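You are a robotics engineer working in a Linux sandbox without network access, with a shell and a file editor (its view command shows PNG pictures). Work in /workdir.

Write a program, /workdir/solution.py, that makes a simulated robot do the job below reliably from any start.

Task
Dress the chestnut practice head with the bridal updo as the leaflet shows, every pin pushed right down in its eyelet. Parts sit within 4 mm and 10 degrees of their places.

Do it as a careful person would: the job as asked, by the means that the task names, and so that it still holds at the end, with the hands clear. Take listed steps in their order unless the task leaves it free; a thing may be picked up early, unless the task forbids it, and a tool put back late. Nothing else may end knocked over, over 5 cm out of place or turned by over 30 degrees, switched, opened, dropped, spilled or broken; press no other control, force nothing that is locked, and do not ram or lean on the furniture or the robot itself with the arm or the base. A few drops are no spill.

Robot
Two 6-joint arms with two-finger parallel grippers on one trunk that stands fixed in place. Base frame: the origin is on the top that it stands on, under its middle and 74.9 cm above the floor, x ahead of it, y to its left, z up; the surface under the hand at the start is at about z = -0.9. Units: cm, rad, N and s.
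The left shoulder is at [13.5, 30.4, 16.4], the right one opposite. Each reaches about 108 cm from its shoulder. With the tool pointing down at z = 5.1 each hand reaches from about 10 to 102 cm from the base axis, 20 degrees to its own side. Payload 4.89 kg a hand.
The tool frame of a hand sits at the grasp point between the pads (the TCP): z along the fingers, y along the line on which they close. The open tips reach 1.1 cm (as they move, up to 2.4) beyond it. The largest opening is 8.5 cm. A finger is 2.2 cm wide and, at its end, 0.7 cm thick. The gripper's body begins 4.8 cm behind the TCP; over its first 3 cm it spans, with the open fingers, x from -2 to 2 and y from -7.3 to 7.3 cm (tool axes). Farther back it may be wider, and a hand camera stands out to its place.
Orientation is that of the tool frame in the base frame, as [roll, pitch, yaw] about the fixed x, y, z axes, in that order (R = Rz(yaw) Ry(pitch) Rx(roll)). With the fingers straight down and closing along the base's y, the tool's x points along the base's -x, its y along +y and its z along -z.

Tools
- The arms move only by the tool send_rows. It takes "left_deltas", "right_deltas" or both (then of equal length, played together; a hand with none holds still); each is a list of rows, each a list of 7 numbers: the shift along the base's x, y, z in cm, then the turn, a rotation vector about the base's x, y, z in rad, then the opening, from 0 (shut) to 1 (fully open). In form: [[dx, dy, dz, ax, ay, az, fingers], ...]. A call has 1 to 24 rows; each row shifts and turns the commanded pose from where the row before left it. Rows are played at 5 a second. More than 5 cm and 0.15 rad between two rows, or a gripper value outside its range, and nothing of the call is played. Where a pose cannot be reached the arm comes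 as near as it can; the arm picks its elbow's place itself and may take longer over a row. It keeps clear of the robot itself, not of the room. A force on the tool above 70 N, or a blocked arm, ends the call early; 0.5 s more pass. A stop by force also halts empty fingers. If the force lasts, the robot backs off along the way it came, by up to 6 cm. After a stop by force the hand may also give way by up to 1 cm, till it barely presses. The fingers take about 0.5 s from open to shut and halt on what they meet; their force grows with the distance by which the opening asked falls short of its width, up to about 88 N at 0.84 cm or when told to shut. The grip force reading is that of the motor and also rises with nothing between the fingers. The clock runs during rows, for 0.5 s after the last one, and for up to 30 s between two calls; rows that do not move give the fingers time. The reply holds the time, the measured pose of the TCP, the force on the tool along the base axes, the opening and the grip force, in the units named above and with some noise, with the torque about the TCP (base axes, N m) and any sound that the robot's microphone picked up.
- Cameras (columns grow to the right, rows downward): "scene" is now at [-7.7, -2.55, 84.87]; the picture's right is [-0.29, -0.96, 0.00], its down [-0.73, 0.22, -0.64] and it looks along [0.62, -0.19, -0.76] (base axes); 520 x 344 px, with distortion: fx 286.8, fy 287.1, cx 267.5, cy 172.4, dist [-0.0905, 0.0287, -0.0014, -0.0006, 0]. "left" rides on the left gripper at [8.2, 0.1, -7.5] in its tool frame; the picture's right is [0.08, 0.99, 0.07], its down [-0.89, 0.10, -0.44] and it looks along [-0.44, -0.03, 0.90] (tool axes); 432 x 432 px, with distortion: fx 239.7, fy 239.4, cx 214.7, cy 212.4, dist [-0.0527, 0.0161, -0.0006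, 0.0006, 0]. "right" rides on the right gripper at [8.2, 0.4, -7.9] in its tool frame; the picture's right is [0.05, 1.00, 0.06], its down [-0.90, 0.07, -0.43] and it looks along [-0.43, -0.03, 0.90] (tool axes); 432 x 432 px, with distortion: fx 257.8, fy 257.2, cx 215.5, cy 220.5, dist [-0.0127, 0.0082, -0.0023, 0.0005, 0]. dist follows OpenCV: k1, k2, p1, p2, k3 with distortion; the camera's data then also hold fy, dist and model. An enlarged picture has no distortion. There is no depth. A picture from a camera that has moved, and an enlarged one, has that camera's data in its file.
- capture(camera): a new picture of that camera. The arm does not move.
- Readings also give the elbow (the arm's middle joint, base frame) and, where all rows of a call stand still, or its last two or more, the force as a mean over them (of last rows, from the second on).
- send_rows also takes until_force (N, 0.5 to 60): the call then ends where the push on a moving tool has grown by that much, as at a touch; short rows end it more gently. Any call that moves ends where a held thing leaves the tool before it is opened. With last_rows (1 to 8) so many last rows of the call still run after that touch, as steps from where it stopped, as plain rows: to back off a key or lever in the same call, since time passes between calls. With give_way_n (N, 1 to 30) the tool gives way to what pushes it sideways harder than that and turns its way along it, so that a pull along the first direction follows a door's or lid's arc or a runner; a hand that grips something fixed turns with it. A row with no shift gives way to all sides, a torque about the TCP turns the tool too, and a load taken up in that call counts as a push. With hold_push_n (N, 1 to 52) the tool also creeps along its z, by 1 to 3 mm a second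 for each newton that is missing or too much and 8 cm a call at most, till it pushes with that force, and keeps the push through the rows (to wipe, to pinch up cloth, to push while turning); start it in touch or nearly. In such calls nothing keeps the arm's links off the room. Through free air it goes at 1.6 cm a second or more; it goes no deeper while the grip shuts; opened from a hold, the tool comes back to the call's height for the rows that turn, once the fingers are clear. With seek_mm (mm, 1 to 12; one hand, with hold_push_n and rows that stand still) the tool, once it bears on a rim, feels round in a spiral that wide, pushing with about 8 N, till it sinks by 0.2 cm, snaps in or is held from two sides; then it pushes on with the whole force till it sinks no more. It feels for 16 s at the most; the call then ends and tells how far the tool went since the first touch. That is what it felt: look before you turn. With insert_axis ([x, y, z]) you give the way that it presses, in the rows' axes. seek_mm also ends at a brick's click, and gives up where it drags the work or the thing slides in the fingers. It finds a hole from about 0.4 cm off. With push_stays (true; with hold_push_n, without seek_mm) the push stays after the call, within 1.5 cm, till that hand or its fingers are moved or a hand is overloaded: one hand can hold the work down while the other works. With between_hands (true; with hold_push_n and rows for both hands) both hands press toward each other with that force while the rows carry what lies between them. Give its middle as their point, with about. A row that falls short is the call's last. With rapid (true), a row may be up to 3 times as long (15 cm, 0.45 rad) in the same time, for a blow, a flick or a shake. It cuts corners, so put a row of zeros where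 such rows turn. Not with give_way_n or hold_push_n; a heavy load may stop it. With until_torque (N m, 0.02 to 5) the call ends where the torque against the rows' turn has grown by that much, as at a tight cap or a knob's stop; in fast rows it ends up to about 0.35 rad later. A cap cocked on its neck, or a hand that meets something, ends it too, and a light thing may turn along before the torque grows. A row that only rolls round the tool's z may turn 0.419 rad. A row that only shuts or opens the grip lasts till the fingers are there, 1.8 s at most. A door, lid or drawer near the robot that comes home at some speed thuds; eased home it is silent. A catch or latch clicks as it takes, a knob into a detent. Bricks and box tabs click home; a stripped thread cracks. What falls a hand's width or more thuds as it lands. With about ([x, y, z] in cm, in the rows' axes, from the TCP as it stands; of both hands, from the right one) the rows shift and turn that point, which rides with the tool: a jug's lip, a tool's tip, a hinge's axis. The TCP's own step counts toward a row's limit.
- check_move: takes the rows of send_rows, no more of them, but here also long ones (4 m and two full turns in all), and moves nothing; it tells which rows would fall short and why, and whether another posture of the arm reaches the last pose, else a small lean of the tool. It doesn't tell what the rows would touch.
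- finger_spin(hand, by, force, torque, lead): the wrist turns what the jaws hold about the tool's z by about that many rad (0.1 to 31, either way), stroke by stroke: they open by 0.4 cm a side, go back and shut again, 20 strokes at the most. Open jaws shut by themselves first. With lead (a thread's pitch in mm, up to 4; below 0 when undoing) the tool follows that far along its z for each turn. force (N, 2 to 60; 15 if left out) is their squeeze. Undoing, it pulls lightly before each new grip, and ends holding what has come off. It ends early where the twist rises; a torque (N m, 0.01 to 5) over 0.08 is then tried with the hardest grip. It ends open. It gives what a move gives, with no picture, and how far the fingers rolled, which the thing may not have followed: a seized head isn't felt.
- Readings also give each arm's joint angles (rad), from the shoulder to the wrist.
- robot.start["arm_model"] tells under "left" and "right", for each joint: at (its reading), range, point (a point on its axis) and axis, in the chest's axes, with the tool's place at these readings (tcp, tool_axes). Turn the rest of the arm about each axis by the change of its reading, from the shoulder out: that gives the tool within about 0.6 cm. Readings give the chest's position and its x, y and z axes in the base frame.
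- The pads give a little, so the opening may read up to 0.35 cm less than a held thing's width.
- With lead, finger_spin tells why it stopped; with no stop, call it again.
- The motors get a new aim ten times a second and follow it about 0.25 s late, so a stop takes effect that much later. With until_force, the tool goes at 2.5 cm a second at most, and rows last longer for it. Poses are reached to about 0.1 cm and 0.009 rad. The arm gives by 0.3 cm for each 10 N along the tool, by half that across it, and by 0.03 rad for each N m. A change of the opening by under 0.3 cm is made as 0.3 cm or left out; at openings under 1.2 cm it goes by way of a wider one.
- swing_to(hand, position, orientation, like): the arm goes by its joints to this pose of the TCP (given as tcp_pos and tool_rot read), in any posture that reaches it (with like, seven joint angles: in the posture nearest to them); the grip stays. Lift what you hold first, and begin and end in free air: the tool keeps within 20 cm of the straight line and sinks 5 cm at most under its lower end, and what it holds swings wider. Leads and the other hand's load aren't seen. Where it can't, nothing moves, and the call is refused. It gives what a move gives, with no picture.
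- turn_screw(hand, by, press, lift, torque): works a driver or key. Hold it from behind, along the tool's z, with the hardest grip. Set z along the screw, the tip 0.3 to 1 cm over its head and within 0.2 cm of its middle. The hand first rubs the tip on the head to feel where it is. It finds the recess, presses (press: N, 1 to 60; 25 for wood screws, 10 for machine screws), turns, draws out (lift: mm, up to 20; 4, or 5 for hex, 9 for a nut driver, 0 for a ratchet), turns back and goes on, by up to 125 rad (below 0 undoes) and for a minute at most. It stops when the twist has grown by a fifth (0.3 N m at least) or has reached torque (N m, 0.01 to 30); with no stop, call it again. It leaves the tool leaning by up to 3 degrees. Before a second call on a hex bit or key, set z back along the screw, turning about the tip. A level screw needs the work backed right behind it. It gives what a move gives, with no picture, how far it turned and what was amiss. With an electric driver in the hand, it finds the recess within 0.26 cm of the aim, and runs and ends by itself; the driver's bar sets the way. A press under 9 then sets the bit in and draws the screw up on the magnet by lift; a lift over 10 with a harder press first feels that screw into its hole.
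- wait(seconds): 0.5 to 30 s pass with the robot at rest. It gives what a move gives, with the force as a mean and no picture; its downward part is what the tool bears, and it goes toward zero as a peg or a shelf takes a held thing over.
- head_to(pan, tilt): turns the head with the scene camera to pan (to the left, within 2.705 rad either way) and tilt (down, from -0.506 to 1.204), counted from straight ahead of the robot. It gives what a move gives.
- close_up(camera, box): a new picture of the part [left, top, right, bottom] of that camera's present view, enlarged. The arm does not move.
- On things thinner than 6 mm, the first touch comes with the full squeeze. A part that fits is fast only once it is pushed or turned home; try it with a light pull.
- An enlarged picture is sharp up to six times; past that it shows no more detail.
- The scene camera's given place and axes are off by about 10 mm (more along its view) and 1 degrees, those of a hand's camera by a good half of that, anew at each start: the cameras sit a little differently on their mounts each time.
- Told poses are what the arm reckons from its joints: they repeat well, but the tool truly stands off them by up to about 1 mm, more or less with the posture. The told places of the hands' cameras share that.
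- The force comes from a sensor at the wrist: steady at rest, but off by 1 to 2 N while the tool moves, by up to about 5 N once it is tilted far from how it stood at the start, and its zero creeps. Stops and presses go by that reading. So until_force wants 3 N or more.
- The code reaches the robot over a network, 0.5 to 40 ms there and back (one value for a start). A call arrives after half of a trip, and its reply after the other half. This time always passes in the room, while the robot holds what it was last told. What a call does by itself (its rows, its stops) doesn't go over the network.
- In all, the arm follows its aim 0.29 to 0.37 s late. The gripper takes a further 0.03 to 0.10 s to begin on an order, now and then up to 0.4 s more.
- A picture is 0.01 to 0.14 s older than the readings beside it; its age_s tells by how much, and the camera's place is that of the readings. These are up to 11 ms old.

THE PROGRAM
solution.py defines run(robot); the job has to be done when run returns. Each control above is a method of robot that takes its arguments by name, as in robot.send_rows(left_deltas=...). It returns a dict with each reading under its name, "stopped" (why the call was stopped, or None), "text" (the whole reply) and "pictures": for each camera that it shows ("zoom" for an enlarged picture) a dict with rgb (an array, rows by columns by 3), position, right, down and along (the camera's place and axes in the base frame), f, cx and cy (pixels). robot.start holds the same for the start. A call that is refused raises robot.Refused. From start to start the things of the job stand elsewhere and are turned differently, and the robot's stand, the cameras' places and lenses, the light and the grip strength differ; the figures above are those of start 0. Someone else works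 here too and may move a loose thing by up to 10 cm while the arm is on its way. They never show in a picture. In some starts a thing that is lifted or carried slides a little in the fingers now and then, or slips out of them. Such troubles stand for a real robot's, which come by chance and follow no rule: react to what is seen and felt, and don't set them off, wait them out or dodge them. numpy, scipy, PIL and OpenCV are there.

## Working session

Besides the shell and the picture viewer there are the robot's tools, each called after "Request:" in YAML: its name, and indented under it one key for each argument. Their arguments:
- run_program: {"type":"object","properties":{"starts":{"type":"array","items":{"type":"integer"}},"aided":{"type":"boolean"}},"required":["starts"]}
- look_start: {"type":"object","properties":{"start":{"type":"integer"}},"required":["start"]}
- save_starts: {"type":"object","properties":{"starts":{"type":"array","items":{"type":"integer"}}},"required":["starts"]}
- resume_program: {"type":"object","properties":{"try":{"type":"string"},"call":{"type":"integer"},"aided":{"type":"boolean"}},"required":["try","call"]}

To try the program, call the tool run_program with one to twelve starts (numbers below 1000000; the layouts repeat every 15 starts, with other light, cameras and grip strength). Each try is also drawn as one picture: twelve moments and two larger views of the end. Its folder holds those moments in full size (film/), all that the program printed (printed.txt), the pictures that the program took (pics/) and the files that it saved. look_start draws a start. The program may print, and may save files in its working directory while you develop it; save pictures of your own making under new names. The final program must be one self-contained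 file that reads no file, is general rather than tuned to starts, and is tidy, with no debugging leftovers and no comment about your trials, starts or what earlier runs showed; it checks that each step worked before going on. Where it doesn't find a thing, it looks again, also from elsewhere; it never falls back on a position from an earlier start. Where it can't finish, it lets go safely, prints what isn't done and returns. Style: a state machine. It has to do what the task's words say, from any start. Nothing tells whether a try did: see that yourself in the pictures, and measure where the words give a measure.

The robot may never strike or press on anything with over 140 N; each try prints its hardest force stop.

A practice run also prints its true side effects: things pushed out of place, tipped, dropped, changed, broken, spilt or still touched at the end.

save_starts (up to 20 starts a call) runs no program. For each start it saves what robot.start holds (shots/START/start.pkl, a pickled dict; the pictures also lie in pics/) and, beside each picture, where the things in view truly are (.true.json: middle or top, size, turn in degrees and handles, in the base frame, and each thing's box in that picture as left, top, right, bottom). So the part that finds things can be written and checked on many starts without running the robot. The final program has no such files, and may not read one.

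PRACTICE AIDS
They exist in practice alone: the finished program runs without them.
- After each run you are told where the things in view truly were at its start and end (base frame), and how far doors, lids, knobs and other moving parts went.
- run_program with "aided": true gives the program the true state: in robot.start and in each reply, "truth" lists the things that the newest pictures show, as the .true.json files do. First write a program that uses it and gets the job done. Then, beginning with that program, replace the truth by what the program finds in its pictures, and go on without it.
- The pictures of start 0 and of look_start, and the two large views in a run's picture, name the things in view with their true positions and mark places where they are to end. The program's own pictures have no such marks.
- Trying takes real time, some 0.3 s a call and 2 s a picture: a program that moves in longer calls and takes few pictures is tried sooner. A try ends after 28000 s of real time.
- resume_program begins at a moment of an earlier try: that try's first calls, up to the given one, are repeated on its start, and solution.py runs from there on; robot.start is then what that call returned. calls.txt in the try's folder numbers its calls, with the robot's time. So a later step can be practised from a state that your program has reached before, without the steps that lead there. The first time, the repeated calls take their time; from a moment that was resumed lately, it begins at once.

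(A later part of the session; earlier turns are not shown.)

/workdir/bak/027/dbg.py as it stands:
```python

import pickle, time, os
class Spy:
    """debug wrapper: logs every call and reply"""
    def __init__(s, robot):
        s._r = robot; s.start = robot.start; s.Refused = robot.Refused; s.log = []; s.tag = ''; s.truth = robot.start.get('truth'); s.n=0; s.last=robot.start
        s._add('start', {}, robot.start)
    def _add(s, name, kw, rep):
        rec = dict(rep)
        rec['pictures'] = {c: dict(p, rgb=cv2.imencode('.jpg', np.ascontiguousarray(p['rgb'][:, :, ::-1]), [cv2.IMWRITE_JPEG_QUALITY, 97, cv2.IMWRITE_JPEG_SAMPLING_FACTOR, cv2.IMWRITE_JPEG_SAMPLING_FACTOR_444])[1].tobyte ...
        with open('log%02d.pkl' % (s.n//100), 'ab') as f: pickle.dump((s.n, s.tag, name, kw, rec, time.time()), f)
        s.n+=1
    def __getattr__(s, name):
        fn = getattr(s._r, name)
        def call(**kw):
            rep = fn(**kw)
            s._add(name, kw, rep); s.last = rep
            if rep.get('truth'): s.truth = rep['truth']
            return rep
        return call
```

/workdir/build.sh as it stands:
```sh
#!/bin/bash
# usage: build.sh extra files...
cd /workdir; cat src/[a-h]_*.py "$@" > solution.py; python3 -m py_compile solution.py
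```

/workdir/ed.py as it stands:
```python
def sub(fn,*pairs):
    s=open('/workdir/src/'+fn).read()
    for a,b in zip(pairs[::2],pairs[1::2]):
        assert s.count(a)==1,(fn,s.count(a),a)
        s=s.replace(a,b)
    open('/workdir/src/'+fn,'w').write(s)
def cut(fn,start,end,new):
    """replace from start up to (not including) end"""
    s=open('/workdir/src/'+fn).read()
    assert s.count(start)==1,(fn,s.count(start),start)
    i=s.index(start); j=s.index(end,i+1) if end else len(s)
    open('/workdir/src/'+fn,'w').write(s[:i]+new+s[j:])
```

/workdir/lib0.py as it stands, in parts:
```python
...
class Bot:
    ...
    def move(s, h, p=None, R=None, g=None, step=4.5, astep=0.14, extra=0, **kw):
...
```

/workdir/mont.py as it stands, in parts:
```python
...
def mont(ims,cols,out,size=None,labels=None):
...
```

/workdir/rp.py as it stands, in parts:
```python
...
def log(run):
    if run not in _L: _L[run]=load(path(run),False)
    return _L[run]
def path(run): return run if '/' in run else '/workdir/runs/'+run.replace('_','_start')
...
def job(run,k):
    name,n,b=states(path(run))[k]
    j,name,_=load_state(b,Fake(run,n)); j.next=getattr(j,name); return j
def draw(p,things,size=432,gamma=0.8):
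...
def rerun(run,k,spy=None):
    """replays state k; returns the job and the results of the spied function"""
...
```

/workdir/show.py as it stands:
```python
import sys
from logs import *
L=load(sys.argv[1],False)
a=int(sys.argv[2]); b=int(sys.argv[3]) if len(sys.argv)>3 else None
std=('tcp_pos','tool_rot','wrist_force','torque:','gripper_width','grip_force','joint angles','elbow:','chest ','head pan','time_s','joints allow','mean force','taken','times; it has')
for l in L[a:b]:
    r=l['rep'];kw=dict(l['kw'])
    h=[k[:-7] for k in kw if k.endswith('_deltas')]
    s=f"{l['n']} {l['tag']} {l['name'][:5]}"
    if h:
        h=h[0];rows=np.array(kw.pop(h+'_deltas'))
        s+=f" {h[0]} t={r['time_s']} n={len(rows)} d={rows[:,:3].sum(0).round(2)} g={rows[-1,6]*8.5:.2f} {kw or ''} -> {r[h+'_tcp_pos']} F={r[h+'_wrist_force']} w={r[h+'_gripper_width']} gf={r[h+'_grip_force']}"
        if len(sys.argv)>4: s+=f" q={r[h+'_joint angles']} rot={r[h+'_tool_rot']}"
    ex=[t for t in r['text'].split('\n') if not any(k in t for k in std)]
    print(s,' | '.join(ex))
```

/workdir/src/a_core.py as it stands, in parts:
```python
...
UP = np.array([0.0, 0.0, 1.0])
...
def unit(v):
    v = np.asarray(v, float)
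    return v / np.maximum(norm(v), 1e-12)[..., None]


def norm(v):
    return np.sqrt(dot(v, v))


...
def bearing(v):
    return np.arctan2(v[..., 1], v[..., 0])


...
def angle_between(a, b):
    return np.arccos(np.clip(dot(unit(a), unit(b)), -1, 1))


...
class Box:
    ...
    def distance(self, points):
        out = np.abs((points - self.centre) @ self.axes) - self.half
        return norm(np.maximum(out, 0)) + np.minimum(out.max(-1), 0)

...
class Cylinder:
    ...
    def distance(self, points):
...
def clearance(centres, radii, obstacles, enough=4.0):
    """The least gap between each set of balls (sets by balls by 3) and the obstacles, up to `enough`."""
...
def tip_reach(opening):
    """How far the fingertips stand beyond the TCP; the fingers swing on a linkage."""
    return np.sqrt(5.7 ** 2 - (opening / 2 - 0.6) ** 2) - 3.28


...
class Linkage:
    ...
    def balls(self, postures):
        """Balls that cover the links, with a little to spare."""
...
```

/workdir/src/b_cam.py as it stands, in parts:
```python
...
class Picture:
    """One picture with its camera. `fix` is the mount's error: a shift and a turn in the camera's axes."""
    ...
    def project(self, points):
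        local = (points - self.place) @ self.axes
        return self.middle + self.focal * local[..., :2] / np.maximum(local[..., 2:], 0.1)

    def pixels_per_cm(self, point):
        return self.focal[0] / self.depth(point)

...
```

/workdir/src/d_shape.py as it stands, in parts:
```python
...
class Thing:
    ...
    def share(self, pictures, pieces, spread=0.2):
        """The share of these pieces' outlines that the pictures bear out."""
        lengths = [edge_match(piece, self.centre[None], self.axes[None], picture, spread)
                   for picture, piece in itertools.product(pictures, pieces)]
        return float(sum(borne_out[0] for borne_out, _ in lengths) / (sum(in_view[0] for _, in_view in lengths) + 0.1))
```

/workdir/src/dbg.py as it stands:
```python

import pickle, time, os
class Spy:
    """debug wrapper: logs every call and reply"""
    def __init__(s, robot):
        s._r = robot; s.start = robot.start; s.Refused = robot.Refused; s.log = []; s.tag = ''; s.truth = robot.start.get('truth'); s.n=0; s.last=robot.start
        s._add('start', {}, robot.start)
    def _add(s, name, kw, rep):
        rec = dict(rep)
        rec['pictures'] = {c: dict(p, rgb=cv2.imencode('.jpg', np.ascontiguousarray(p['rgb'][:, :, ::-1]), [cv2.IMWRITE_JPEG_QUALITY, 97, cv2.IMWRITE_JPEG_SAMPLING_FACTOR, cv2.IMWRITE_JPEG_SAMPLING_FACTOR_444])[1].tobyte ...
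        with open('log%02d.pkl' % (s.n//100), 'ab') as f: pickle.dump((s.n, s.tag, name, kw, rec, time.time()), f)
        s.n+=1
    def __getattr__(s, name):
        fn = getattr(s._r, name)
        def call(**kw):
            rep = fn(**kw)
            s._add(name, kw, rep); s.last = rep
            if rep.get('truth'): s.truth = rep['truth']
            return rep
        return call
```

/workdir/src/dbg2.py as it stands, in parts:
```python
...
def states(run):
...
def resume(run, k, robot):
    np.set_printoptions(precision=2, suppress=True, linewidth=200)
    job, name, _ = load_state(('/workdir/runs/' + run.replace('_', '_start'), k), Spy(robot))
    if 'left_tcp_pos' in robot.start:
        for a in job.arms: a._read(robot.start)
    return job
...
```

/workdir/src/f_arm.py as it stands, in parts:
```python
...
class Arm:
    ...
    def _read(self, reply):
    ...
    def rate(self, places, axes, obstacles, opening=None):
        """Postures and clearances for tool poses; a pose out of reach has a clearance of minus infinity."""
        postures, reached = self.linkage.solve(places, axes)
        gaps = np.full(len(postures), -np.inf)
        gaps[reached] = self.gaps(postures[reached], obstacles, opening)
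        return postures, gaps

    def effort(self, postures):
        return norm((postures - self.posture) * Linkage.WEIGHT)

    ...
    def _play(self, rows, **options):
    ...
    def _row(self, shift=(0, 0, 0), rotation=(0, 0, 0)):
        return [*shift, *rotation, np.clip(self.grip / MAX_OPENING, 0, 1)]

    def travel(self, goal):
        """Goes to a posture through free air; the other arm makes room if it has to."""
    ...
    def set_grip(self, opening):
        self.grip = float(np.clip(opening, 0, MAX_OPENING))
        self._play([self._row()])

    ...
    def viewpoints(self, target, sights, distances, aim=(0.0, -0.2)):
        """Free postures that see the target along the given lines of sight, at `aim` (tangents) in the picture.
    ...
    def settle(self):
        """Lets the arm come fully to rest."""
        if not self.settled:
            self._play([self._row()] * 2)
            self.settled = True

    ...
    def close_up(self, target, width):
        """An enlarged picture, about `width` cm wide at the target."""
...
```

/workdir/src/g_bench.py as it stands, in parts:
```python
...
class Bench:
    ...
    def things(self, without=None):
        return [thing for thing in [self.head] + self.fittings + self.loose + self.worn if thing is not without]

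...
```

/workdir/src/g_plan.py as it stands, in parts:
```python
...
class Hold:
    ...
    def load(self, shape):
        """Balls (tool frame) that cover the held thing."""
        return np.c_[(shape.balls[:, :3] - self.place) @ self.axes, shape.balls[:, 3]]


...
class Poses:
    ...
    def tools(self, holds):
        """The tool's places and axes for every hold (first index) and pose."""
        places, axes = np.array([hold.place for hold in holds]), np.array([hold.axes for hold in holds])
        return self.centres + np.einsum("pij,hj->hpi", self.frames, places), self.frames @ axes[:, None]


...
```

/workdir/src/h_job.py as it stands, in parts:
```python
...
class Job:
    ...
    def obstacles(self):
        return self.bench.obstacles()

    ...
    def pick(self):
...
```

View /workdir/tmp/a.png

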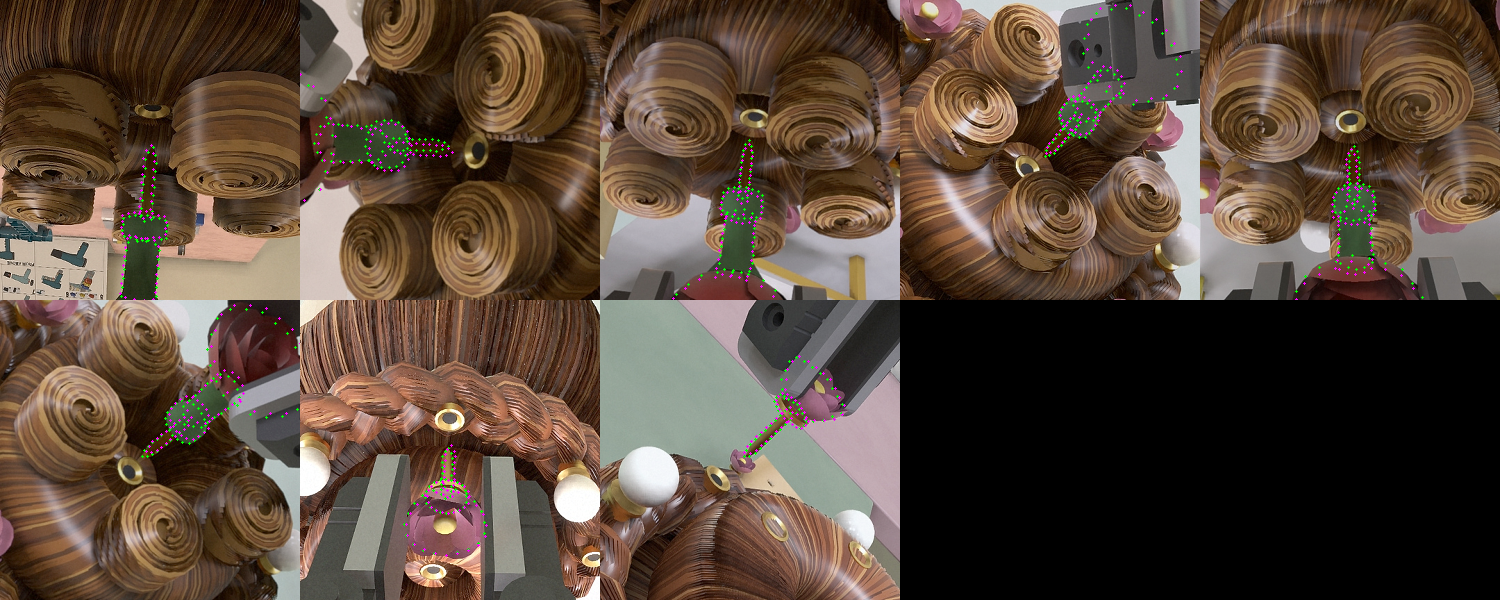

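```bash
cd /workdir && s(){ python3 show.py runs/027_start$1 $2 $3 | grep -v close | cut -d' ' -f1,3,7- | cut -c1-190; }; s 26 471 477; s 26 533 537; s 26 614 619; s 15 763 768; s 22 678 683; s 22 831 835; cat > q.py <<'E'
from rp import *
ims=[]
for run,k in (('027_26',76),('027_26',81),('027_26',91),('027_26',96),('027_15',135),('027_22',123),('027_22',147),('027_15',87)):
    j=job(run,k); P=[]; f=j.arm.close_up
    def g(*a): P.append(f(*a)); return P[-1]
    j.arm.close_up=g
    try: j.pick()
    except Setback as e: pass
    h=j.move.take.hold; tip=h.place+tip_reach(h.width)*h.axes[:,2]
    print(run,k,round(j.part.share(P,j.part.shape.bulk,0.5),2),tip@h.axes,np.degrees(angle_between(j.move.take.axes[:,2],-UP)).round(),j.move.take.axes[2,1].round(2),j.move.take.opening-h.width)
    ims+=[draw(P[0],[j.part],250)]
    if k in(147,87): ims+=[draw(p,[j.part,[t for t in j.bench.things(j.part) if norm(t.centre-j.part.centre)<12]],250) for p in j.views]
mont(ims,6,'tmp/a.png')
E
python3 q.py
```

```text
471 pick n=8 d=[-0.01  0.03 -3.99] g=3.99 {'until_force': 5.0} -> [89.33, -32.9, 3.93] F=[-0.9, 0.3, 1.8] w=4.03 gf=0.1 
472 pick n=4 d=[-0.03  0.02 -1.  ] g=3.99 {'until_force': 5.0} -> [89.29, -32.91, 2.92] F=[-0.7, 1.1, 1.1] w=4.03 gf=0.0 
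473 pick n=1 d=[0. 0. 0.] g=1.99  -> [89.24, -32.95, 3.0] F=[-2.0, 0.4, 3.5] w=1.88 gf=23.3 
474 pick n=11 d=[0. 0. 5.] g=1.99 {'until_force': 15} -> [89.27, -32.85, 6.74] F=[-0.2, 0.6, 0.8] w=1.95 gf=0.1 stopped in row 9 (right hand): the held thing left the tool; the commanded pos
475 pick n=1 d=[0. 0. 0.] g=3.99  -> [89.26, -32.85, 6.73] F=[-0.2, 0.6, 0.6] w=3.96 gf=0.0 
476 recover n=2 d=[0. 0. 0.] g=3.99  -> [89.26, -32.85, 6.73] F=[-0.3, 0.7, 0.8] w=3.96 gf=0.0 
533 pick n=9 d=[-0.03 -0.03 -4.07] g=3.99 {'until_force': 5.0} -> [88.94, -32.58, 3.94] F=[-0.1, 0.8, 1.0] w=4.03 gf=0.1 
534 pick n=4 d=[ 0.02 -0.04 -0.98] g=3.99 {'until_force': 5.0} -> [88.95, -32.66, 3.01] F=[-0.2, 0.6, 1.7] w=4.03 gf=0.0 
535 pick n=1 d=[0. 0. 0.] g=1.99  -> [89.06, -32.61, 3.03] F=[-0.6, 0.6, 1.4] w=2.28 gf=0.0 
536 recover n=2 d=[0. 0. 0.] g=1.99  -> [89.05, -32.61, 2.99] F=[-0.2, 0.2, 1.1] w=2.21 gf=6.5 
614 pick n=5 d=[-0.04 -0.   -1.06] g=3.99 {'until_force': 5.0} -> [58.37, 7.46, 2.76] F=[0.9, 0.4, -0.1] w=3.99 gf=0.0 
615 pick n=1 d=[0. 0. 0.] g=1.99  -> [58.36, 7.45, 2.77] F=[0.0, 0.1, 2.3] w=2.08 gf=8.1 
616 pick n=11 d=[0. 0. 5.] g=1.99 {'until_force': 15} -> [58.33, 7.45, 4.08] F=[0.5, 0.7, -0.7] w=2.15 gf=5.9 stopped in row 4 (right hand): the held thing left the tool; the commanded pose 
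617 pick n=1 d=[0. 0. 0.] g=3.99  -> [58.33, 7.45, 4.07] F=[0.3, 0.7, -0.5] w=4.03 gf=0.1 
618 recover n=2 d=[0. 0. 0.] g=3.99  -> [58.33, 7.45, 4.07] F=[0.5, 0.8, -0.6] w=4.03 gf=0.0 
763 pick n=4 d=[-0.    0.01 -0.95] g=5.17 {'until_force': 5.0} -> [80.07, -49.96, 1.6] F=[-0.1, 0.8, 0.4] w=5.19 gf=0.1 
764 pick n=1 d=[0. 0. 0.] g=3.17  -> [80.09, -49.96, 1.63] F=[-0.1, 0.7, 0.3] w=3.24 gf=3.1 stopped in row 1 (right hand): the held thing left the tool; the commanded pose is now the measure
765 pick n=11 d=[0. 0. 5.] g=3.17 {'until_force': 15} -> [80.07, -49.95, 6.57] F=[-0.4, 0.7, -0.3] w=3.24 gf=2.3 
766 pick n=1 d=[0. 0. 0.] g=5.17  -> [80.07, -49.95, 6.57] F=[-0.1, 0.6, -0.2] w=5.19 gf=0.1 
767 recover n=2 d=[0. 0. 0.] g=5.17  -> [80.07, -49.95, 6.57] F=[-0.3, 0.5, -0.1] w=5.19 gf=0.0 
678 pick n=9 d=[ 0.01 -0.01 -4.03] g=3.62 {'until_force': 5.0} -> [72.38, -19.71, 3.78] F=[-2.7, -0.1, -0.2] w=3.63 gf=0.0 
679 pick n=4 d=[ 0.01  0.01 -0.96] g=3.62 {'until_force': 5.0} -> [72.4, -19.71, 2.82] F=[-2.6, 0.2, -0.2] w=3.63 gf=0.1 
680 pick n=1 d=[0. 0. 0.] g=1.62  -> [72.4, -19.72, 2.83] F=[-2.7, -0.3, 0.1] w=1.6 gf=32.9 
681 pick n=11 d=[0. 0. 5.] g=1.62 {'until_force': 15} -> [72.41, -19.72, 3.52] F=[-2.7, -0.2, -1.0] w=1.76 gf=10.2 stopped in row 2 (right hand): the held thing left the tool; the commanded 
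682 pick n=1 d=[0. 0. 0.] g=3.62  -> [72.41, -19.72, 3.51] F=[-2.1, 0.0, -1.1] w=3.59 gf=0.0 
831 recover n=2 d=[0. 0. 0.] g=3.98  -> [85.97, -4.4, 6.59] F=[1.5, 0.7, 0.0] w=4.02 gf=0.0 the right upper arm leant on something, up to 6 N | hardest press of base, trunk or arm so far: 56
832 recover n=4 d=[ 0.39 -1.05  1.52] g=3.98 {'until_force': 15} -> [86.35, -5.43, 8.07] F=[1.0, 0.2, 0.2] w=4.02 gf=0.0 the right upper arm leant on something, up to 8 N | hardest press of 
833 survey n=1 d=[0. 0. 0.] g=8.50  -> [86.34, -5.43, 8.06] F=[0.8, 0.6, 0.1] w=8.46 gf=0.0 hardest press of base, trunk or arm so far: 56 N | stops so far: 1
834 survey n=15 d=[-32.29  38.69  13.19] g=8.50  -> [43.86, 68.13, 43.09] F=[-0.2, -1.7, 0.0] w=8.5 gf=0.1 hardest press of base, trunk or arm so far: 56 N | stops so far: 1
027_26 76 0.94 [-0.24  0.   -0.11] 31.0 0.01 1.2000000000000002
027_26 81 0.95 [-0.24  0.   -0.11] 30.0 -0.01 1.2000000000000002
027_26 91 0.99 [-0.    0.    0.35] 39.0 0.0 1.2000000000000002
027_26 96 0.15 [ 0.31  0.   -0.06] 40.0 0.01 1.2000000000000002
027_15 135 0.74 [ 0.   -1.2   0.86] 0.0 -0.0 1.2000000000000002
027_22 123 0.99 [0.6  0.   0.35] 50.0 0.0 1.1999999999999997
027_22 147 0.92 [-0.34  0.    0.18] 19.0 0.33 1.2000000000000002
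027_15 87 0.64 [-0.    0.    0.35] 32.0 0.32 1.2
```

View /workdir/tmp/a.png

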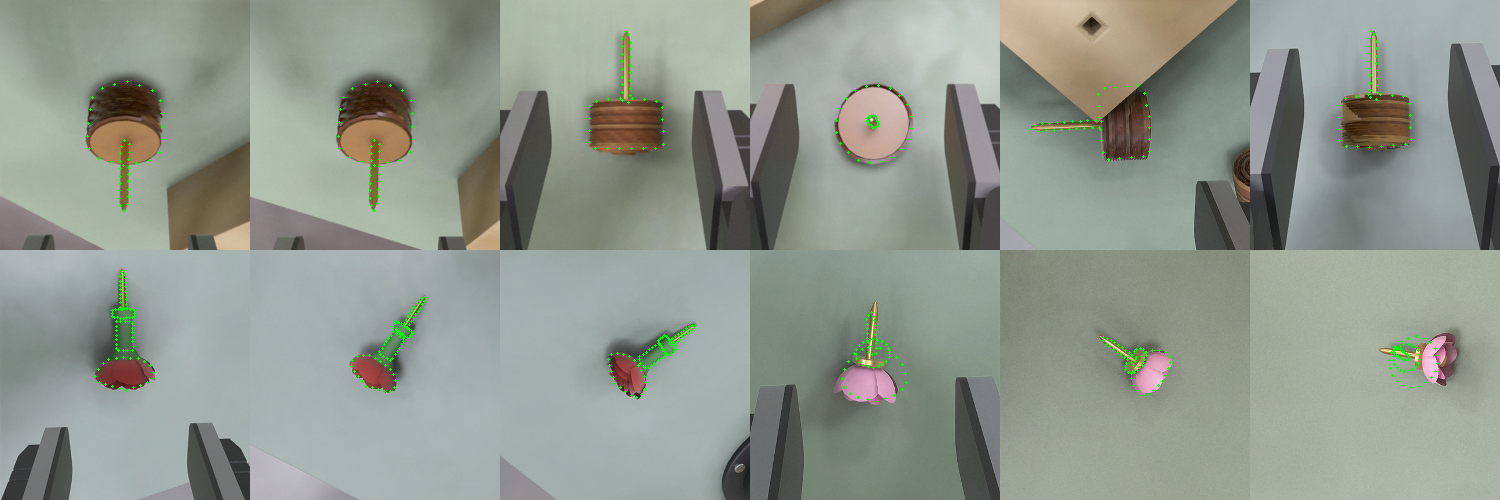

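```bash
cd /workdir
python3 show.py runs/027_start22 827 832 q | cut -d' ' -f1,3,7- ; cat > q.py <<'E'
from rp import *
for n in (15,17,18,22,26,27):
    print(n,[(l['n'],l['tag'],[t for t in l['rep']['text'].split('\n') if 'leant' in t or 'heard' in t or 'short' in t][0][:60]) for l in log(f'027_{n}') if any(k in l['rep'].get('text','') for k in('leant','heard','short'))])
j=job('027_22',148); a=j.arm
c,r=a.linkage.balls(a.posture)
for t in j.bench.fittings+[j.bench.head]: print(t.name,t.centre,getattr(t.shape,'width',0),np.degrees(bearing(t.axes[:,0])),np.min([o.distance(c)-r for o in t.obstacles()],0)[:14])
E
python3 q.py
cat > src/x.py <<'E'
def run(robot):
    job = resume('027_22', 123, robot); arm = job.arm; w = job.move.take.hold.width
    for f in (0.9, 0.8, 0.7, 0.6, 0.5, 0.4, 0.3):
        arm.set_grip(f * w); a = (arm.opening, arm.squeeze, bool(arm.stopped)); arm.settle(); print(f, round(f * w, 2), a, arm.opening, arm.squeeze, bool(arm.stopped))
        if f in (0.7, 0.5, 0.3): arm.close_up(job.part.centre, 6)
    for f in (0.5, 0.6):
        arm.set_grip(w + 1.2); arm.settle(); arm.close_up(job.part.centre, 6); arm.set_grip(f * w)
        for k in range(3): print(f, arm.opening, arm.squeeze, bool(arm.stopped)); arm._play([arm._row()])
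E
./build.sh src/dbg.py src/dbg2.py src/x.py
```

```text
827 pick n=10 d=[ -0.99   4.95 -10.57] g=3.98  -> [86.35, -5.44, 8.07] F=[1.2, 0.3, 0.8] w=4.02 gf=0.0 q=[0.18, 1.072, 0.0, 0.646, 1.696, 1.227, 0.054] rot=[2.799, -0.04, -3.012] 
828 pick n=2 d=[0. 0. 0.] g=3.98  -> [86.36, -5.45, 8.11] F=[1.2, 0.1, 1.1] w=4.02 gf=0.1 q=[0.18, 1.07, 0.0, 0.646, 1.696, 1.227, 0.052] rot=[2.798, -0.039, -3.011] 
829 pick
830 pick n=8 d=[-0.21  1.36 -3.75] g=3.98 {'until_force': 5.0} -> [85.97, -4.4, 6.54] F=[1.7, 0.2, 0.0] w=4.02 gf=0.1 q=[0.195, 1.075, 0.0, 0.679, 1.745, 1.239, 0.082] rot=[2.812, -0.035, -3.023] the right upper arm leant on something, up to 62 N | hardest press of base, trunk or arm so far: 56 N | stops so far: 1 | stopped in row 8 (right hand): the arm was blocked (upper arm on something outside); the commanded pose is now the measured one
831 recover n=2 d=[0. 0. 0.] g=3.98  -> [85.97, -4.4, 6.59] F=[1.5, 0.7, 0.0] w=4.02 gf=0.0 q=[0.195, 1.075, 0.0, 0.677, 1.744, 1.239, 0.082] rot=[2.812, -0.035, -3.023] the right upper arm leant on something, up to 6 N | hardest press of base, trunk or arm so far: 56 N | stops so far: 1
15 []
17 []
18 [(410, '60 carry', 'heard: thud'), (700, '114 pick', 'the right upper arm leant on something, up to 17 N'), (701, '114 pick', 'the right upper arm leant on something, up to 13 N'), (702, '114 pick', 'the right upper arm leant on something, up to 12 N'), (704, '115 carry', 'heard: thud'), (809, '132 carry', 'heard: thud')]
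22 [(830, '147 pick', 'the right upper arm leant on something, up to 62 N'), (831, '148 recover', 'the right upper arm leant on something, up to 6 N'), (832, '148 recover', 'the right upper arm leant on something, up to 8 N')]
26 []
27 []
leaflet [ 46.96 -26.08  -0.15] 43 14.540624395969909 [15.3  13.32 11.63 10.2   7.71  5.49  3.72  2.67  2.7   2.67  2.65  2.63  2.62  3.24]
holder [78.73 39.4   1.44] 0 134.84626775632464 [82.56 80.75 78.98 77.26 75.59 73.98 72.45 71.   76.08 73.43 70.91 68.51 66.26 74.49]
holder [ 86.63 -21.32   1.44] 0 85.47715816466396 [62.83 60.81 58.87 57.01 55.25 53.59 52.04 50.59 45.27 45.48 45.99 46.78 47.63 43.58]
holder [76.87 11.92  8.77] 0 133.33236005042727 [63.5  61.21 58.99 56.83 54.75 52.75 50.85 49.04 51.95 49.69 47.62 45.63 43.66 50.08]
head [76.74 13.22 21.5 ] 0 0.0 [ 7.87  8.61  9.46 10.39 11.36 12.35 13.38 13.62 12.82 12.82 12.82 12.82 12.82 13.82]
```

Request:
resume_program:
  try: "027_start22"
  call: 679

```text
start 22: the program ran to its end; ended at 1113 s after 31 calls; force stops 0; side effects: updo curl is still touched; picture: runs/028_start22/film.png
truly, at the start (base frame, cm): hair bun middle [66.2, -14.4, 1.4], turned 7.0 degrees; plait ring middle [62.1, 30.3, 0.9], turned 97.0 degrees; pin curl middle [84.2, -5.1, 1.8], turned 5.0 degrees; pin curl middle [84.6, 1.5, 1.8], turned 47.0 degrees; pin curl middle [80.1, -25.4, 1.8], turned -147.0 degrees; pin curl middle [87.0, -40.8, 1.8], turned 149.0 degrees; pin curl middle [67.0, 1.0, 1.8], turned -5.0 degrees; pearl pin middle [85.1, 36.1, 2.9], turned -55.0 degrees; blossom pin middle [81.9, 33.0, 2.7], turned 21.0 degrees; pearl pin middle [82.0, 39.3, 2.9], turned -7.0 degrees; blossom pin middle [78.8, 36.2, 2.7], turned 70.0 degrees; pearl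 pin middle [78.8, 42.5, 2.9], turned 137.0 degrees; blossom pin middle [75.7, 39.3, 2.7], turned 148.0 degrees; pearl pin middle [75.7, 45.6, 2.9], turned -46.0 degrees; blossom pin middle [60.5, 57.6, 0.4], turned -129.0 degrees; rose pin middle [83.6, -3.2, 0.6], turned -79.0 degrees
truly, at the end (base frame, cm): hair bun middle [76.7, 13.2, 20.8], turned -46.0 degrees; plait ring middle [76.5, 12.9, 19.4], turned 98.0 degrees; pin curl middle [73.6, -21.9, 1.0], turned -151.0 degrees; pin curl middle [73.8, 13.7, 22.0], turned -124.0 degrees; pin curl middle [79.2, 14.5, 22.0], turned 34.0 degrees; pin curl middle [75.4, 10.7, 22.0], turned -164.0 degrees; pearl pin middle [77.4, 7.3, 20.3], turned -22.0 degrees; blossom pin middle [72.0, 16.3, 20.1], turned 70.0 degrees; pearl pin middle [75.8, 18.5, 20.3], turned 4.0 degrees; blossom pin middle [81.1, 9.5, 20.1], turned 80.0 degrees; pearl pin middle [82.1, 13.7, 20.3], turned 64.0 degrees; blossom pin middle [73.2, 8.4, 20.1], turned 50.0 degrees; pearl pin middle [70.9, 12.1, 20.3], turned -16.0 degrees; blossom pin middle [80.0, 17.5, 20.1], turned 159.0 degrees; rose pin middle [83.6, -3.2, 0.6], turned -79.0 degrees; pin holder middle [86.7, -21.4, 1.4], turned -95.0 degrees
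0.9 2.18 (2.07, 3.0, False) 2.07 2.4 False
0.8 1.94 (1.95, 4.5, False) 1.95 4.4 False
0.7 1.7 (1.79, 8.5, False) 1.79 9.1 False
0.6 1.45 (1.68, 16.6, False) 1.68 17.1 False
0.5 1.21 (1.6, 28.7, False) 1.6 28.3 False
0.4 0.97 (1.52, 44.1, False) 1.52 43.7 False
0.3 0.73 (1.48, 70.7, False) 1.48 70.4 False
0.5 1.56 30.7 False
0.5 1.56 30.7 False
0.5 1.56 30.9 False
0.6 1.68 18.3 False
0.6 1.68 17.4 False
0.6 1.68 17.2 False
```

```bash
cd /workdir && cat > q.py <<'E'
from rp import *
Ly=pickle.load(open('layouts.pkl','rb'))
for n,k,call in ((22,148,830),(18,114,700)):
    T=Ly[n%15]; print([t for t in T if 'leaf' in t['name']])
    for kk,v in states(path(f'027_{n}')).items():
        if kk>0 and kk<=k and states(path(f'027_{n}'))[kk-1][0]=='survey' if v[0]=='inspect' else False:
            t=job(f'027_{n}',kk).bench.fittings[0]; print(kk,t.centre,t.shape.width,np.degrees(bearing(t.axes[:,0])))
    j=job(f'027_{n}',k); a=j.arm; a._read(log(f'027_{n}')[call]['rep'])
    c,r=a.linkage.balls(a.posture); t=j.bench.fittings[0]; W=t.shape.width
    print(np.min([o.distance(c)-r for o in t.obstacles()],0)[:14]); print(((c-t.centre)@t.axes)[[5,7,8,12]]/W, log(f'027_{n}')[call]['rep']['right_elbow'],c[8])
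E
python3 q.py
```

```text
Traceback (most recent call last):
  File "/workdir/q.py", line 4, in <module>
    T=Ly[n%15]; print([t for t in T if 'leaf' in t['name']])
                                                 ~^^^^^^^^
TypeError: string indices must be integers, not 'str'
```

```bash
cd /workdir && sed -i "s/T=Ly\[n%15\]; print.*/T=Ly[n%15]; print({k:v for k,v in T.items() if 'leaf' in k} or list(T))/" q.py && python3 q.py; ls runs/027_start22/film | head -20
```

```text
['things', 'head', 'yaw']
3 [ 46.84 -26.09  -0.15] 43 14.253283326509006
126 [ 46.96 -26.08  -0.15] 43 14.540624395969909
[15.3  13.32 11.63 10.2   7.71  5.49  3.72  2.67  2.7   2.67  2.65  2.63  2.62  3.24]
[[-0.38  0.17  0.72]
 [-0.26  0.16  0.78]
 [-0.15 -0.17  0.85]
 [-0.13  0.2   0.85]] [42.5, -34.0, 36.6] [ 42.69 -34.7   36.6 ]
['things', 'head', 'yaw']
3 [ 44.59 -34.89  -0.13] 41 -10.841307439161268
63 [ 44.6  -34.94  -0.13] 41 -10.21168636691903
[14.1  12.2  10.6   8.88  6.49  4.38  2.75  1.91  3.38  2.91  2.56  2.35  2.28  5.38]
[[-0.36  0.18  0.72]
 [-0.24  0.22  0.79]
 [-0.   -0.06  0.86]
 [-0.12  0.31  0.86]] [43.9, -36.81, 35.0] [ 43.94 -37.45  35.01]
00_0s.png
01_50s.png
02_104s.png
03_153s.png
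04_264s.png
05_408s.png
06_627s.png
07_817s.png
08_1008s.png
09_1180s.png
10_1454s.png
11_1792s.png
```

```bash
cd /workdir && python3 -c "
import pickle
Ly=pickle.load(open('layouts.pkl','rb'))
for k,v in Ly.items(): print(k,v['yaw'],[t for t in v['things'] if 'leaf' in t['name']])
" | cut -c1-200
cat > src/x.py <<'E'
def run(robot):
    job = resume('027_22', 148, robot); arm = job.arm; w = arm.partner
    c, r = arm.linkage.balls(arm.posture); target = c[7] - 4 * UP
    job.robot.head_to(pan=-0.5, tilt=0.9); job.robot.close_up(camera='scene', box=[130, 40, 400, 300])
    P = []
    for eye in ((38, 20, 30), (20, 10, 28)):
        eye = np.array(eye, float)
        ps, idx = w.viewpoints(target, unit(target - eye)[None], norm(target - eye))
        if len(ps): w.travel(ps[np.argmin(w.effort(ps))]); P.append(w.close_up(target, 45))
    pickle.dump(P, open('P.pkl', 'wb'))
E
./build.sh src/dbg.py src/dbg2.py src/x.py
```

```text
0 -0.22720545787123836 [{'name': 'leaflet', 'centre': [40.2, -44.1, 12.5], 'size': [42.4, 19.5, 26.8], 'yaw': 74.0, 'tilt': 0, 'foot_top_z': [-0.9, 25.9]}]
2 0.08207985650824634 [{'name': 'leaflet', 'centre': [45.2, -29.2, 11.8], 'size': [40.0, 18.3, 25.3], 'yaw': 102.0, 'tilt': 0, 'foot_top_z': [-0.9, 24.4]}]
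3 0.000637604457451646 []
4 0.15622066335939822 [{'name': 'leaflet', 'centre': [53.6, -23.4, 12.8], 'size': [41.8, 19.2, 26.4], 'yaw': 92.0, 'tilt': 0, 'foot_top_z': [-0.4, 26.0]}]
6 0.13047243963694188 [{'name': 'leaflet', 'centre': [46.8, -27.2, 12.8], 'size': [42.7, 19.6, 27.0], 'yaw': 97.0, 'tilt': 0, 'foot_top_z': [-0.6, 26.3]}]
7 0.14487824363199397 []
8 0.17625920286277919 []
9 0.19867527942932828 []
10 0.19107177142482712 [{'name': 'leaflet', 'centre': [46.1, -25.1, 13.9], 'size': [45.5, 20.9, 28.7], 'yaw': 102.0, 'tilt': 0, 'foot_top_z': [-0.4, 28.3]}]
11 0.0816631300542977 []
12 -0.05262566103662003 []
13 0.013626198956039559 [{'name': 'leaflet', 'centre': [44.3, -32.1, 13.1], 'size': [43.0, 19.7, 27.2], 'yaw': 95.0, 'tilt': 0, 'foot_top_z': [-0.5, 26.7]}]
```

Request:
resume_program:
  try: "027_start22"
  call: 831

```text
start 22: the program ran to its end; ended at 1331 s after 5 calls; force stops 0; side effects: updo leaflet is still touched; picture: runs/029_start22/film.png
truly, at the start (base frame, cm): hair bun middle [66.2, -14.4, 1.4], turned 7.0 degrees; plait ring middle [62.1, 30.3, 0.9], turned 97.0 degrees; pin curl middle [84.2, -5.1, 1.8], turned 5.0 degrees; pin curl middle [84.6, 1.5, 1.8], turned 47.0 degrees; pin curl middle [80.1, -25.4, 1.8], turned -147.0 degrees; pin curl middle [87.0, -40.8, 1.8], turned 149.0 degrees; pin curl middle [67.0, 1.0, 1.8], turned -5.0 degrees; pearl pin middle [85.1, 36.1, 2.9], turned -55.0 degrees; blossom pin middle [81.9, 33.0, 2.7], turned 21.0 degrees; pearl pin middle [82.0, 39.3, 2.9], turned -7.0 degrees; blossom pin middle [78.8, 36.2, 2.7], turned 70.0 degrees; pearl pin middle [78.8, 42.5, 2.9], turned 137.0 degrees; blossom pin middle [75.7, 39.3, 2.7], turned 148.0 degrees; pearl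 pin middle [75.7, 45.6, 2.9], turned -46.0 degrees; blossom pin middle [60.5, 57.6, 0.4], turned -129.0 degrees; rose pin middle [83.6, -3.2, 0.6], turned -79.0 degrees
truly, at the end (base frame, cm): hair bun middle [76.7, 13.2, 20.8], turned -46.0 degrees; plait ring middle [76.5, 12.9, 19.4], turned 98.0 degrees; pin curl middle [76.3, 16.1, 22.0], turned 92.0 degrees; pin curl middle [78.7, 11.1, 22.0], turned 52.0 degrees; pin curl middle [73.8, 13.8, 22.0], turned -124.0 degrees; pin curl middle [79.2, 14.5, 22.0], turned 33.0 degrees; pin curl middle [75.4, 10.7, 22.0], turned -165.0 degrees; pearl pin middle [77.4, 7.3, 20.3], turned -22.0 degrees; blossom pin middle [72.0, 16.3, 20.1], turned 70.0 degrees; pearl pin middle [75.8, 18.5, 20.3], turned 4.0 degrees; blossom pin middle [81.1, 9.5, 20.1], turned 80.0 degrees; pearl pin middle [82.1, 13.7, 20.3], turned 64.0 degrees; blossom pin middle [73.2, 8.4, 20.1], turned 50.0 degrees; pearl pin middle [70.9, 12.1, 20.3], turned -16.0 degrees; blossom pin middle [80.0, 17.5, 20.1], turned 159.0 degrees; rose pin middle [83.6, -3.2, 0.6], turned -79.0 degrees
```

```bash
cd /workdir && cat > q.py <<'E'
from rp import *
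j=job('027_22',148); a=j.arm; c,r=a.linkage.balls(a.posture)
P=[Picture(dict(l['pic'],rgb=cv2.imdecode(np.frombuffer(l['pic']['rgb'],np.uint8),1)[:,:,::-1]),np.zeros(6) if l['kw']['camera']=='scene' else a.partner.fix) for l in log('029_22')[1:] if l['name']=='close_up']
ims=[]
for p in P:
    im=draw(p,[j.bench.fittings[0]],600); k=600/p.size[0]
    for cc,rr in list(zip(c,r))[3:13]:
        cv2.circle(im,tuple(int(v) for v in p.project(cc)*k),int(rr*p.pixels_per_cm(cc)*k),(255,0,255),1)
    ims.append(im)
mont(ims,len(ims),'tmp/a.png')
E
python3 q.py
```

```text
(no output)
```

View /workdir/tmp/a.png

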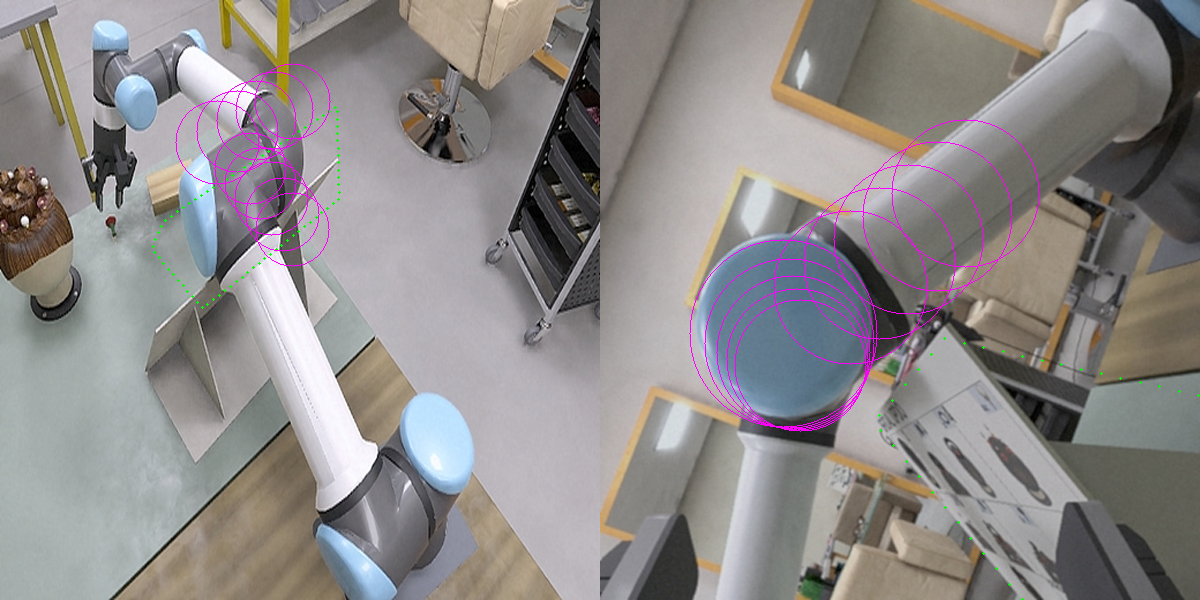

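```bash
cd /workdir && cat > q.py <<'E'
from rp import *
for n in (15,17,18,22,26,27):
    j=job(f'027_{n}',5); a=j.arms[1]; t=j.bench.fittings[0]; W=t.shape.width
    Q=[];N=[]
    for l in log(f'027_{n}')[1:]:
        if 'right_deltas' in l['kw']: a._read(l['rep']); Q.append(a.posture); N.append(l['n'])
    Q=np.array(Q);N=np.array(N); c,r=a.linkage.balls(Q)
    box=lambda x0,x1:[Box(t.centre+t.axes@[(x0+x1)/2*W,0,.316*W],t.axes,np.array([x1-x0,1,.632])*W)]
    s=f'{n} W={W}'
    for name,obs,sl in (('model-upper',t.obstacles(),slice(0,8)),('model-rest',t.obstacles(),slice(8,99)),('rear',box(-.23,-.124),slice(0,99)),('front',box(-.124,.23),slice(0,99))):
        g=clearance(c[:,sl],r[sl],obs,9); o=np.argsort(g)[:5]; s+=f' | {name} {g[o].round(1)} @{N[o[0]]}'
    print(s)
E
python3 q.py
```

```text
15 W=43 | model-upper [1 1 1 3 3] @594 | model-rest [2 2 2 2 2] @156 | rear [-1 -1 -1  0  0] @597 | front [-6 -6 -5 -5 -5] @157
17 W=41 | model-upper [1 1 1 1 1] @705 | model-rest [1 1 1 1 1] @766 | rear [0 0 0 0 0] @602 | front [-7 -7 -7 -6 -6] @654
18 W=41 | model-upper [1 1 2 2 2] @701 | model-rest [0 1 1 1 1] @169 | rear [0 0 0 0 0] @696 | front [-6 -6 -6 -5 -5] @763
22 W=43 | model-upper [2 2 2 2 2] @831 | model-rest [1 1 1 1 1] @986 | rear [0 0 0 0 0] @827 | front [-7 -7 -7 -7 -7] @678
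26 W=45 | model-upper [5 5 5 5 5] @463 | model-rest [0 0 1 1 1] @614 | rear [1 1 1 1 1] @616 | front [-7 -7 -7 -7 -7] @125
27 W=47 | model-upper [1 1 1 1 1] @136 | model-rest [1 1 2 2 2] @574 | rear [-1 -1 -1 -1 -1] @136 | front [-7 -7 -7 -7 -7] @574
```

```bash
cd /workdir && python3 -c "
from ed import *
sub('a_core.py','np.full(len(flat), enough)','np.full(len(flat), enough, float)')"; sed -i 's/o=np.argsort(g)\[:5\]/o=np.argsort(g)[:8]/; s/,(.front.,box(-.124,.23),slice(0,99))//' q.py; python3 q.py
```

```text
15 W=43 | model-upper [1.9 1.9 1.9 3.2 3.2 3.6 3.7 3.7] @595 | model-rest [2.  2.1 2.1 2.1 2.2 2.2 2.2 2.5] @559 | rear [-1.3 -1.3 -1.3 -0.  -0.   0.3  0.8  0.8] @595
17 W=41 | model-upper [1.2 1.2 1.2 1.2 1.6 2.2 2.4 2.4] @706 | model-rest [1.1 1.1 1.1 1.3 1.3 1.6 1.7 1.7] @655 | rear [-0.6 -0.6 -0.6 -0.6 -0.2  0.2  0.2  0.3] @706
18 W=41 | model-upper [2.  2.  2.2 2.2 2.2 2.2 3.  3.1] @700 | model-rest [1.  1.1 1.3 1.4 1.4 1.7 1.7 1.7] @169 | rear [-0.1 -0.1  0.1  0.1  0.1  0.2  0.7  0.7] @700
22 W=43 | model-upper [2.6 2.6 2.7 2.7 2.9 2.9 4.3 4.3] @830 | model-rest [1.2 1.2 1.3 1.3 1.4 1.4 1.6 1.6] @797 | rear [0.4 0.4 0.4 0.4 0.6 0.6 0.9 0.9] @830
26 W=45 | model-upper [5.4 5.4 5.4 5.4 5.4 7.5 7.5 7.5] @466 | model-rest [0.6 0.6 1.1 1.1 1.2 1.3 1.4 1.4] @614 | rear [1.2 1.3 1.6 1.8 1.8 1.8 1.8 1.8] @614
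27 W=47 | model-upper [1.5 1.5 1.6 1.6 1.8 1.8 1.9 1.9] @561 | model-rest [1.6 1.6 2.5 2.5 2.5 2.5 2.5 2.8] @574 | rear [-2.  -2.  -1.8 -1.8 -1.7 -1.7 -1.6 -1.6] @561
```

```bash
cd /workdir
s(){ python3 show.py runs/027_start$1 $2 $3 | grep -v close | cut -d' ' -f1,3,7- | sed "s/{'until_force'://" | cut -c1-125; }; s 15 248 253;  s 15 263 265; s 15 273 275; s 22 280 284; s 22 291 293; s 27 591 594; s 27 603 605; s 27 616 625;  grep -A6 "^\[29\]" runs/027_start15/trace.txt | grep align; grep -A6 "^\[36\]" runs/027_start22/trace.txt | grep align;  grep -A6 "^\[100\]" runs/027_start27/trace.txt | grep align; cat > q.py <<'E'
from rp import *
j,R=rerun('027_15',59,'best_stance'); arm,hold,sh,P,obs=R[0][1]
pl,ax=P.tools([hold]); print(arm.rate(pl[0,:4],ax[0,:4],obs,hold.width+.6))
ims=[]
for run,k in (('027_15',29),('027_22',36),('027_27',100)):
    j,R=rerun(run,k,'fit_held_pin'); h,(e,P,_)=R[0]
    print([ (p.place-(p.told_place+p.told_axes@a.fix[:3])) for p,a in zip(P,[j.arm]+[j.arm.partner]*2)], h.centre-e.centre)
    ims+=[draw(p,[h,j.bench.worn[:2]],330) for p in P]
mont(ims,4,'tmp/a.png')
E
python3 q.py
```

```text
248 align n=23 d=[4.11 8.96 7.45] g=3.20  -> [69.8, -25.62, 30.18] F=[1.6, -0.3, 1.9] w=3.21 gf=0.1 
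249 align n=2 d=[0. 0. 0.] g=3.20  -> [69.81, -25.63, 30.15] F=[1.4, -0.1, 1.8] w=3.21 gf=0.0 
251 lower n=2 d=[-0.04  0.09 -0.2 ] g=0.56  5.0} -> [78.88, -14.0, 25.15] F=[0.4, -0.9, -0.5] w=1.35 gf=57.3 
252 lower n=1 d=[ 0.07 -0.09 -0.34] g=0.56  5.0} -> [79.02, -14.13, 24.87] F=[0.5, -1.1, -0.1] w=1.35 gf=57.4 
263 lower n=8 d=[ 0.02 -0.   -0.89] g=0.56  3} -> [78.95, -14.04, 24.37] F=[0.2, -0.5, 0.0] w=1.35 gf=56.7 stopped in row 7 (
264 lower n=3 d=[ 0.02 -0.03  1.07] g=0.56  15} -> [78.95, -14.13, 25.48] F=[-0.5, -1.0, -1.1] w=1.35 gf=57.3 
273 lower n=9 d=[-0.04 -0.05 -0.98] g=0.56  3} -> [79.01, -14.29, 23.89] F=[-0.1, -1.2, -0.2] w=1.35 gf=57.2 
274 lower n=4 d=[-0.06  0.06 -0.95] g=0.56  3} -> [78.96, -14.3, 23.0] F=[-0.7, -1.1, 0.2] w=1.35 gf=57.5 
280 lower n=1 d=[-0.04 -0.   -0.46] g=0.57  5.0} -> [75.73, 19.55, 25.43] F=[0.1, 0.0, 0.7] w=1.36 gf=42.9 
281 lower n=8 d=[-0.02 -0.01 -0.86] g=0.57  3} -> [75.68, 19.54, 25.03] F=[0.5, -0.3, 1.9] w=1.36 gf=43.7 stopped in row 6 (l
282 lower n=3 d=[ 0.03 -0.    1.14] g=0.57  15} -> [75.77, 19.54, 26.22] F=[0.3, -0.3, 0.3] w=1.36 gf=42.9 
283 align n=1 d=[-0.06 -0.   -0.05] g=0.57  5.0} -> [75.63, 19.56, 26.08] F=[0.5, -0.4, 0.8] w=1.36 gf=43.2 
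291 lower n=7 d=[-0.09 -0.05 -0.82] g=0.57  3} -> [75.66, 19.74, 24.95] F=[-0.3, -0.9, 1.1] w=1.36 gf=42.6 stopped in row 5 (
292 lower n=3 d=[ 0.04 -0.04  1.06] g=0.57  15} -> [75.72, 19.65, 25.94] F=[0.2, -0.3, 0.3] w=1.36 gf=42.4 
591 lower n=4 d=[-0.01 -0.04  1.59] g=1.87  15} -> [83.04, -7.24, 30.98] F=[0.9, 0.4, 2.2] w=2.01 gf=6.2 
592 align n=1 d=[ 0.    0.06 -0.06] g=1.87  5.0} -> [83.01, -7.11, 30.87] F=[0.0, -0.3, 1.9] w=2.01 gf=6.8 
593 align n=2 d=[0. 0. 0.] g=1.87  -> [83.02, -7.13, 30.85] F=[-0.1, -0.7, 1.9] w=2.01 gf=6.1 
603 lower n=8 d=[ 0.02 -0.01 -0.86] g=1.87  3} -> [82.88, -7.1, 29.63] F=[1.7, -1.4, 2.4] w=2.01 gf=5.4 stopped in row 8 (rig
604 lower n=3 d=[0.03 0.02 1.28] g=1.87  15} -> [82.88, -7.04, 30.91] F=[0.2, -0.6, 1.0] w=2.01 gf=6.4 
616 lower n=8 d=[ 0.01 -0.01 -0.88] g=1.87  3} -> [83.14, -7.08, 29.26] F=[-0.6, -0.7, 2.2] w=2.01 gf=6.5 
617 lower n=9 d=[-0.07  0.02 -2.01] g=1.87  3} -> [83.03, -7.1, 27.3] F=[1.0, 0.1, 2.0] w=2.01 gf=5.8 
618 lower n=1 d=[0. 0. 0.] g=3.27  -> [83.03, -7.1, 27.31] F=[1.0, 0.2, 1.8] w=3.23 gf=0.1 
619 lower n=9 d=[-0.06 -0.    4.  ] g=3.27  10} -> [82.94, -7.11, 31.19] F=[0.1, -0.6, 2.1] w=3.23 gf=0.0 
620 press n=1 d=[0. 0. 0.] g=0.00  -> [82.95, -7.11, 31.28] F=[-0.2, -0.1, 2.0] w=0.0 gf=27.6 
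621 press n=11 d=[0.09 1.74 0.48] g=0.00  -> [83.03, -5.32, 31.73] F=[-0.1, 0.5, 1.9] w=0.0 gf=27.9 
622 press n=16 d=[ 0.01 -0.05 -3.07] g=0.00  6} -> [83.04, -5.3, 28.91] F=[0.5, 0.1, 4.5] w=0.0 gf=27.0 
623 press n=6 d=[-0.01 -0.02  2.82] g=0.00  15} -> [83.04, -5.31, 31.47] F=[1.0, 0.2, 0.5] w=0.0 gf=26.9 
624 recover n=2 d=[0. 0. 0.] g=0.00  -> [83.04, -5.3, 31.46] F=[0.8, 0.6, 0.2] w=0.0 gf=28.1 
[29] align n=245 t=None cpu=0.3 off [0.02 0.05 2.57] axis [ 0.01 -0.07  1.  ] short 0.10 shares [0.84 0.71]
[31] align n=255 t=None cpu=0.3 off [0.1  0.12 2.74] axis [-0.01 -0.06  1.  ] short 0.10 shares [0.82 0.66]
[33] align n=265 t=None cpu=0.3 off [ 0.1  -0.05  2.62] axis [0.   0.11 0.99] short 0.10 shares [0.84 0.67]
[36] align n=273 t=None cpu=0.2 off [-0.07  0.04  2.77] axis [-0.01 -0.14  0.99] short 0.10 shares [0.7  0.72]
[38] align n=283 t=None cpu=0.2 off [-0.07  0.03  2.75] axis [ 0.01 -0.09  1.  ] short 0.10 shares [0.57 0.67]
[40] align n=293 t=None cpu=0.3 off [0.03 0.07 2.75] axis [-0.01  0.23  0.97] short 0.10 shares [0.53 0.44]
[100] align n=578 t=None cpu=0.3 off [-0.03  0.21  3.7 ] axis [ 0.01 -0.05  1.  ] short 0.10 shares [0.01 0.68 0.53]
[102] align n=592 t=None cpu=0.4 off [ 0.14 -0.05  3.66] axis [-0.02 -0.    1.  ] short 0.10 shares [0.09 0.5  0.87]
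[104] align n=605 t=None cpu=0.4 off [-0.24  0.02  3.77] axis [0.03 0.   1.  ] short 0.10 shares [0.05 0.86 0.62]
(array([[-0.54,  1.03,  0.36,  1.51, -0.02,  0.41],
       [-0.54,  1.03,  0.35,  1.5 , -0.02,  0.41],
       [-0.54,  1.03,  0.34,  1.49, -0.02,  0.41],
       [-0.54,  1.04,  0.33,  1.48, -0.02,  0.41]]), array([0.5 , 0.72, 0.94, 1.08]))
[array([-0.01,  0.01, -0.01]), array([-0.01,  0.01, -0.01])] [-0.    0.09 -0.16]
[array([-0.08, -0.03,  0.02]), array([-0.05,  0.05, -0.  ])] [ 0.01  0.03 -0.  ]
[array([0., 0., 0.]), array([-0.06, -0.04,  0.08]), array([0.08, 0.  , 0.15])] [-0.07  0.14  0.06]
```

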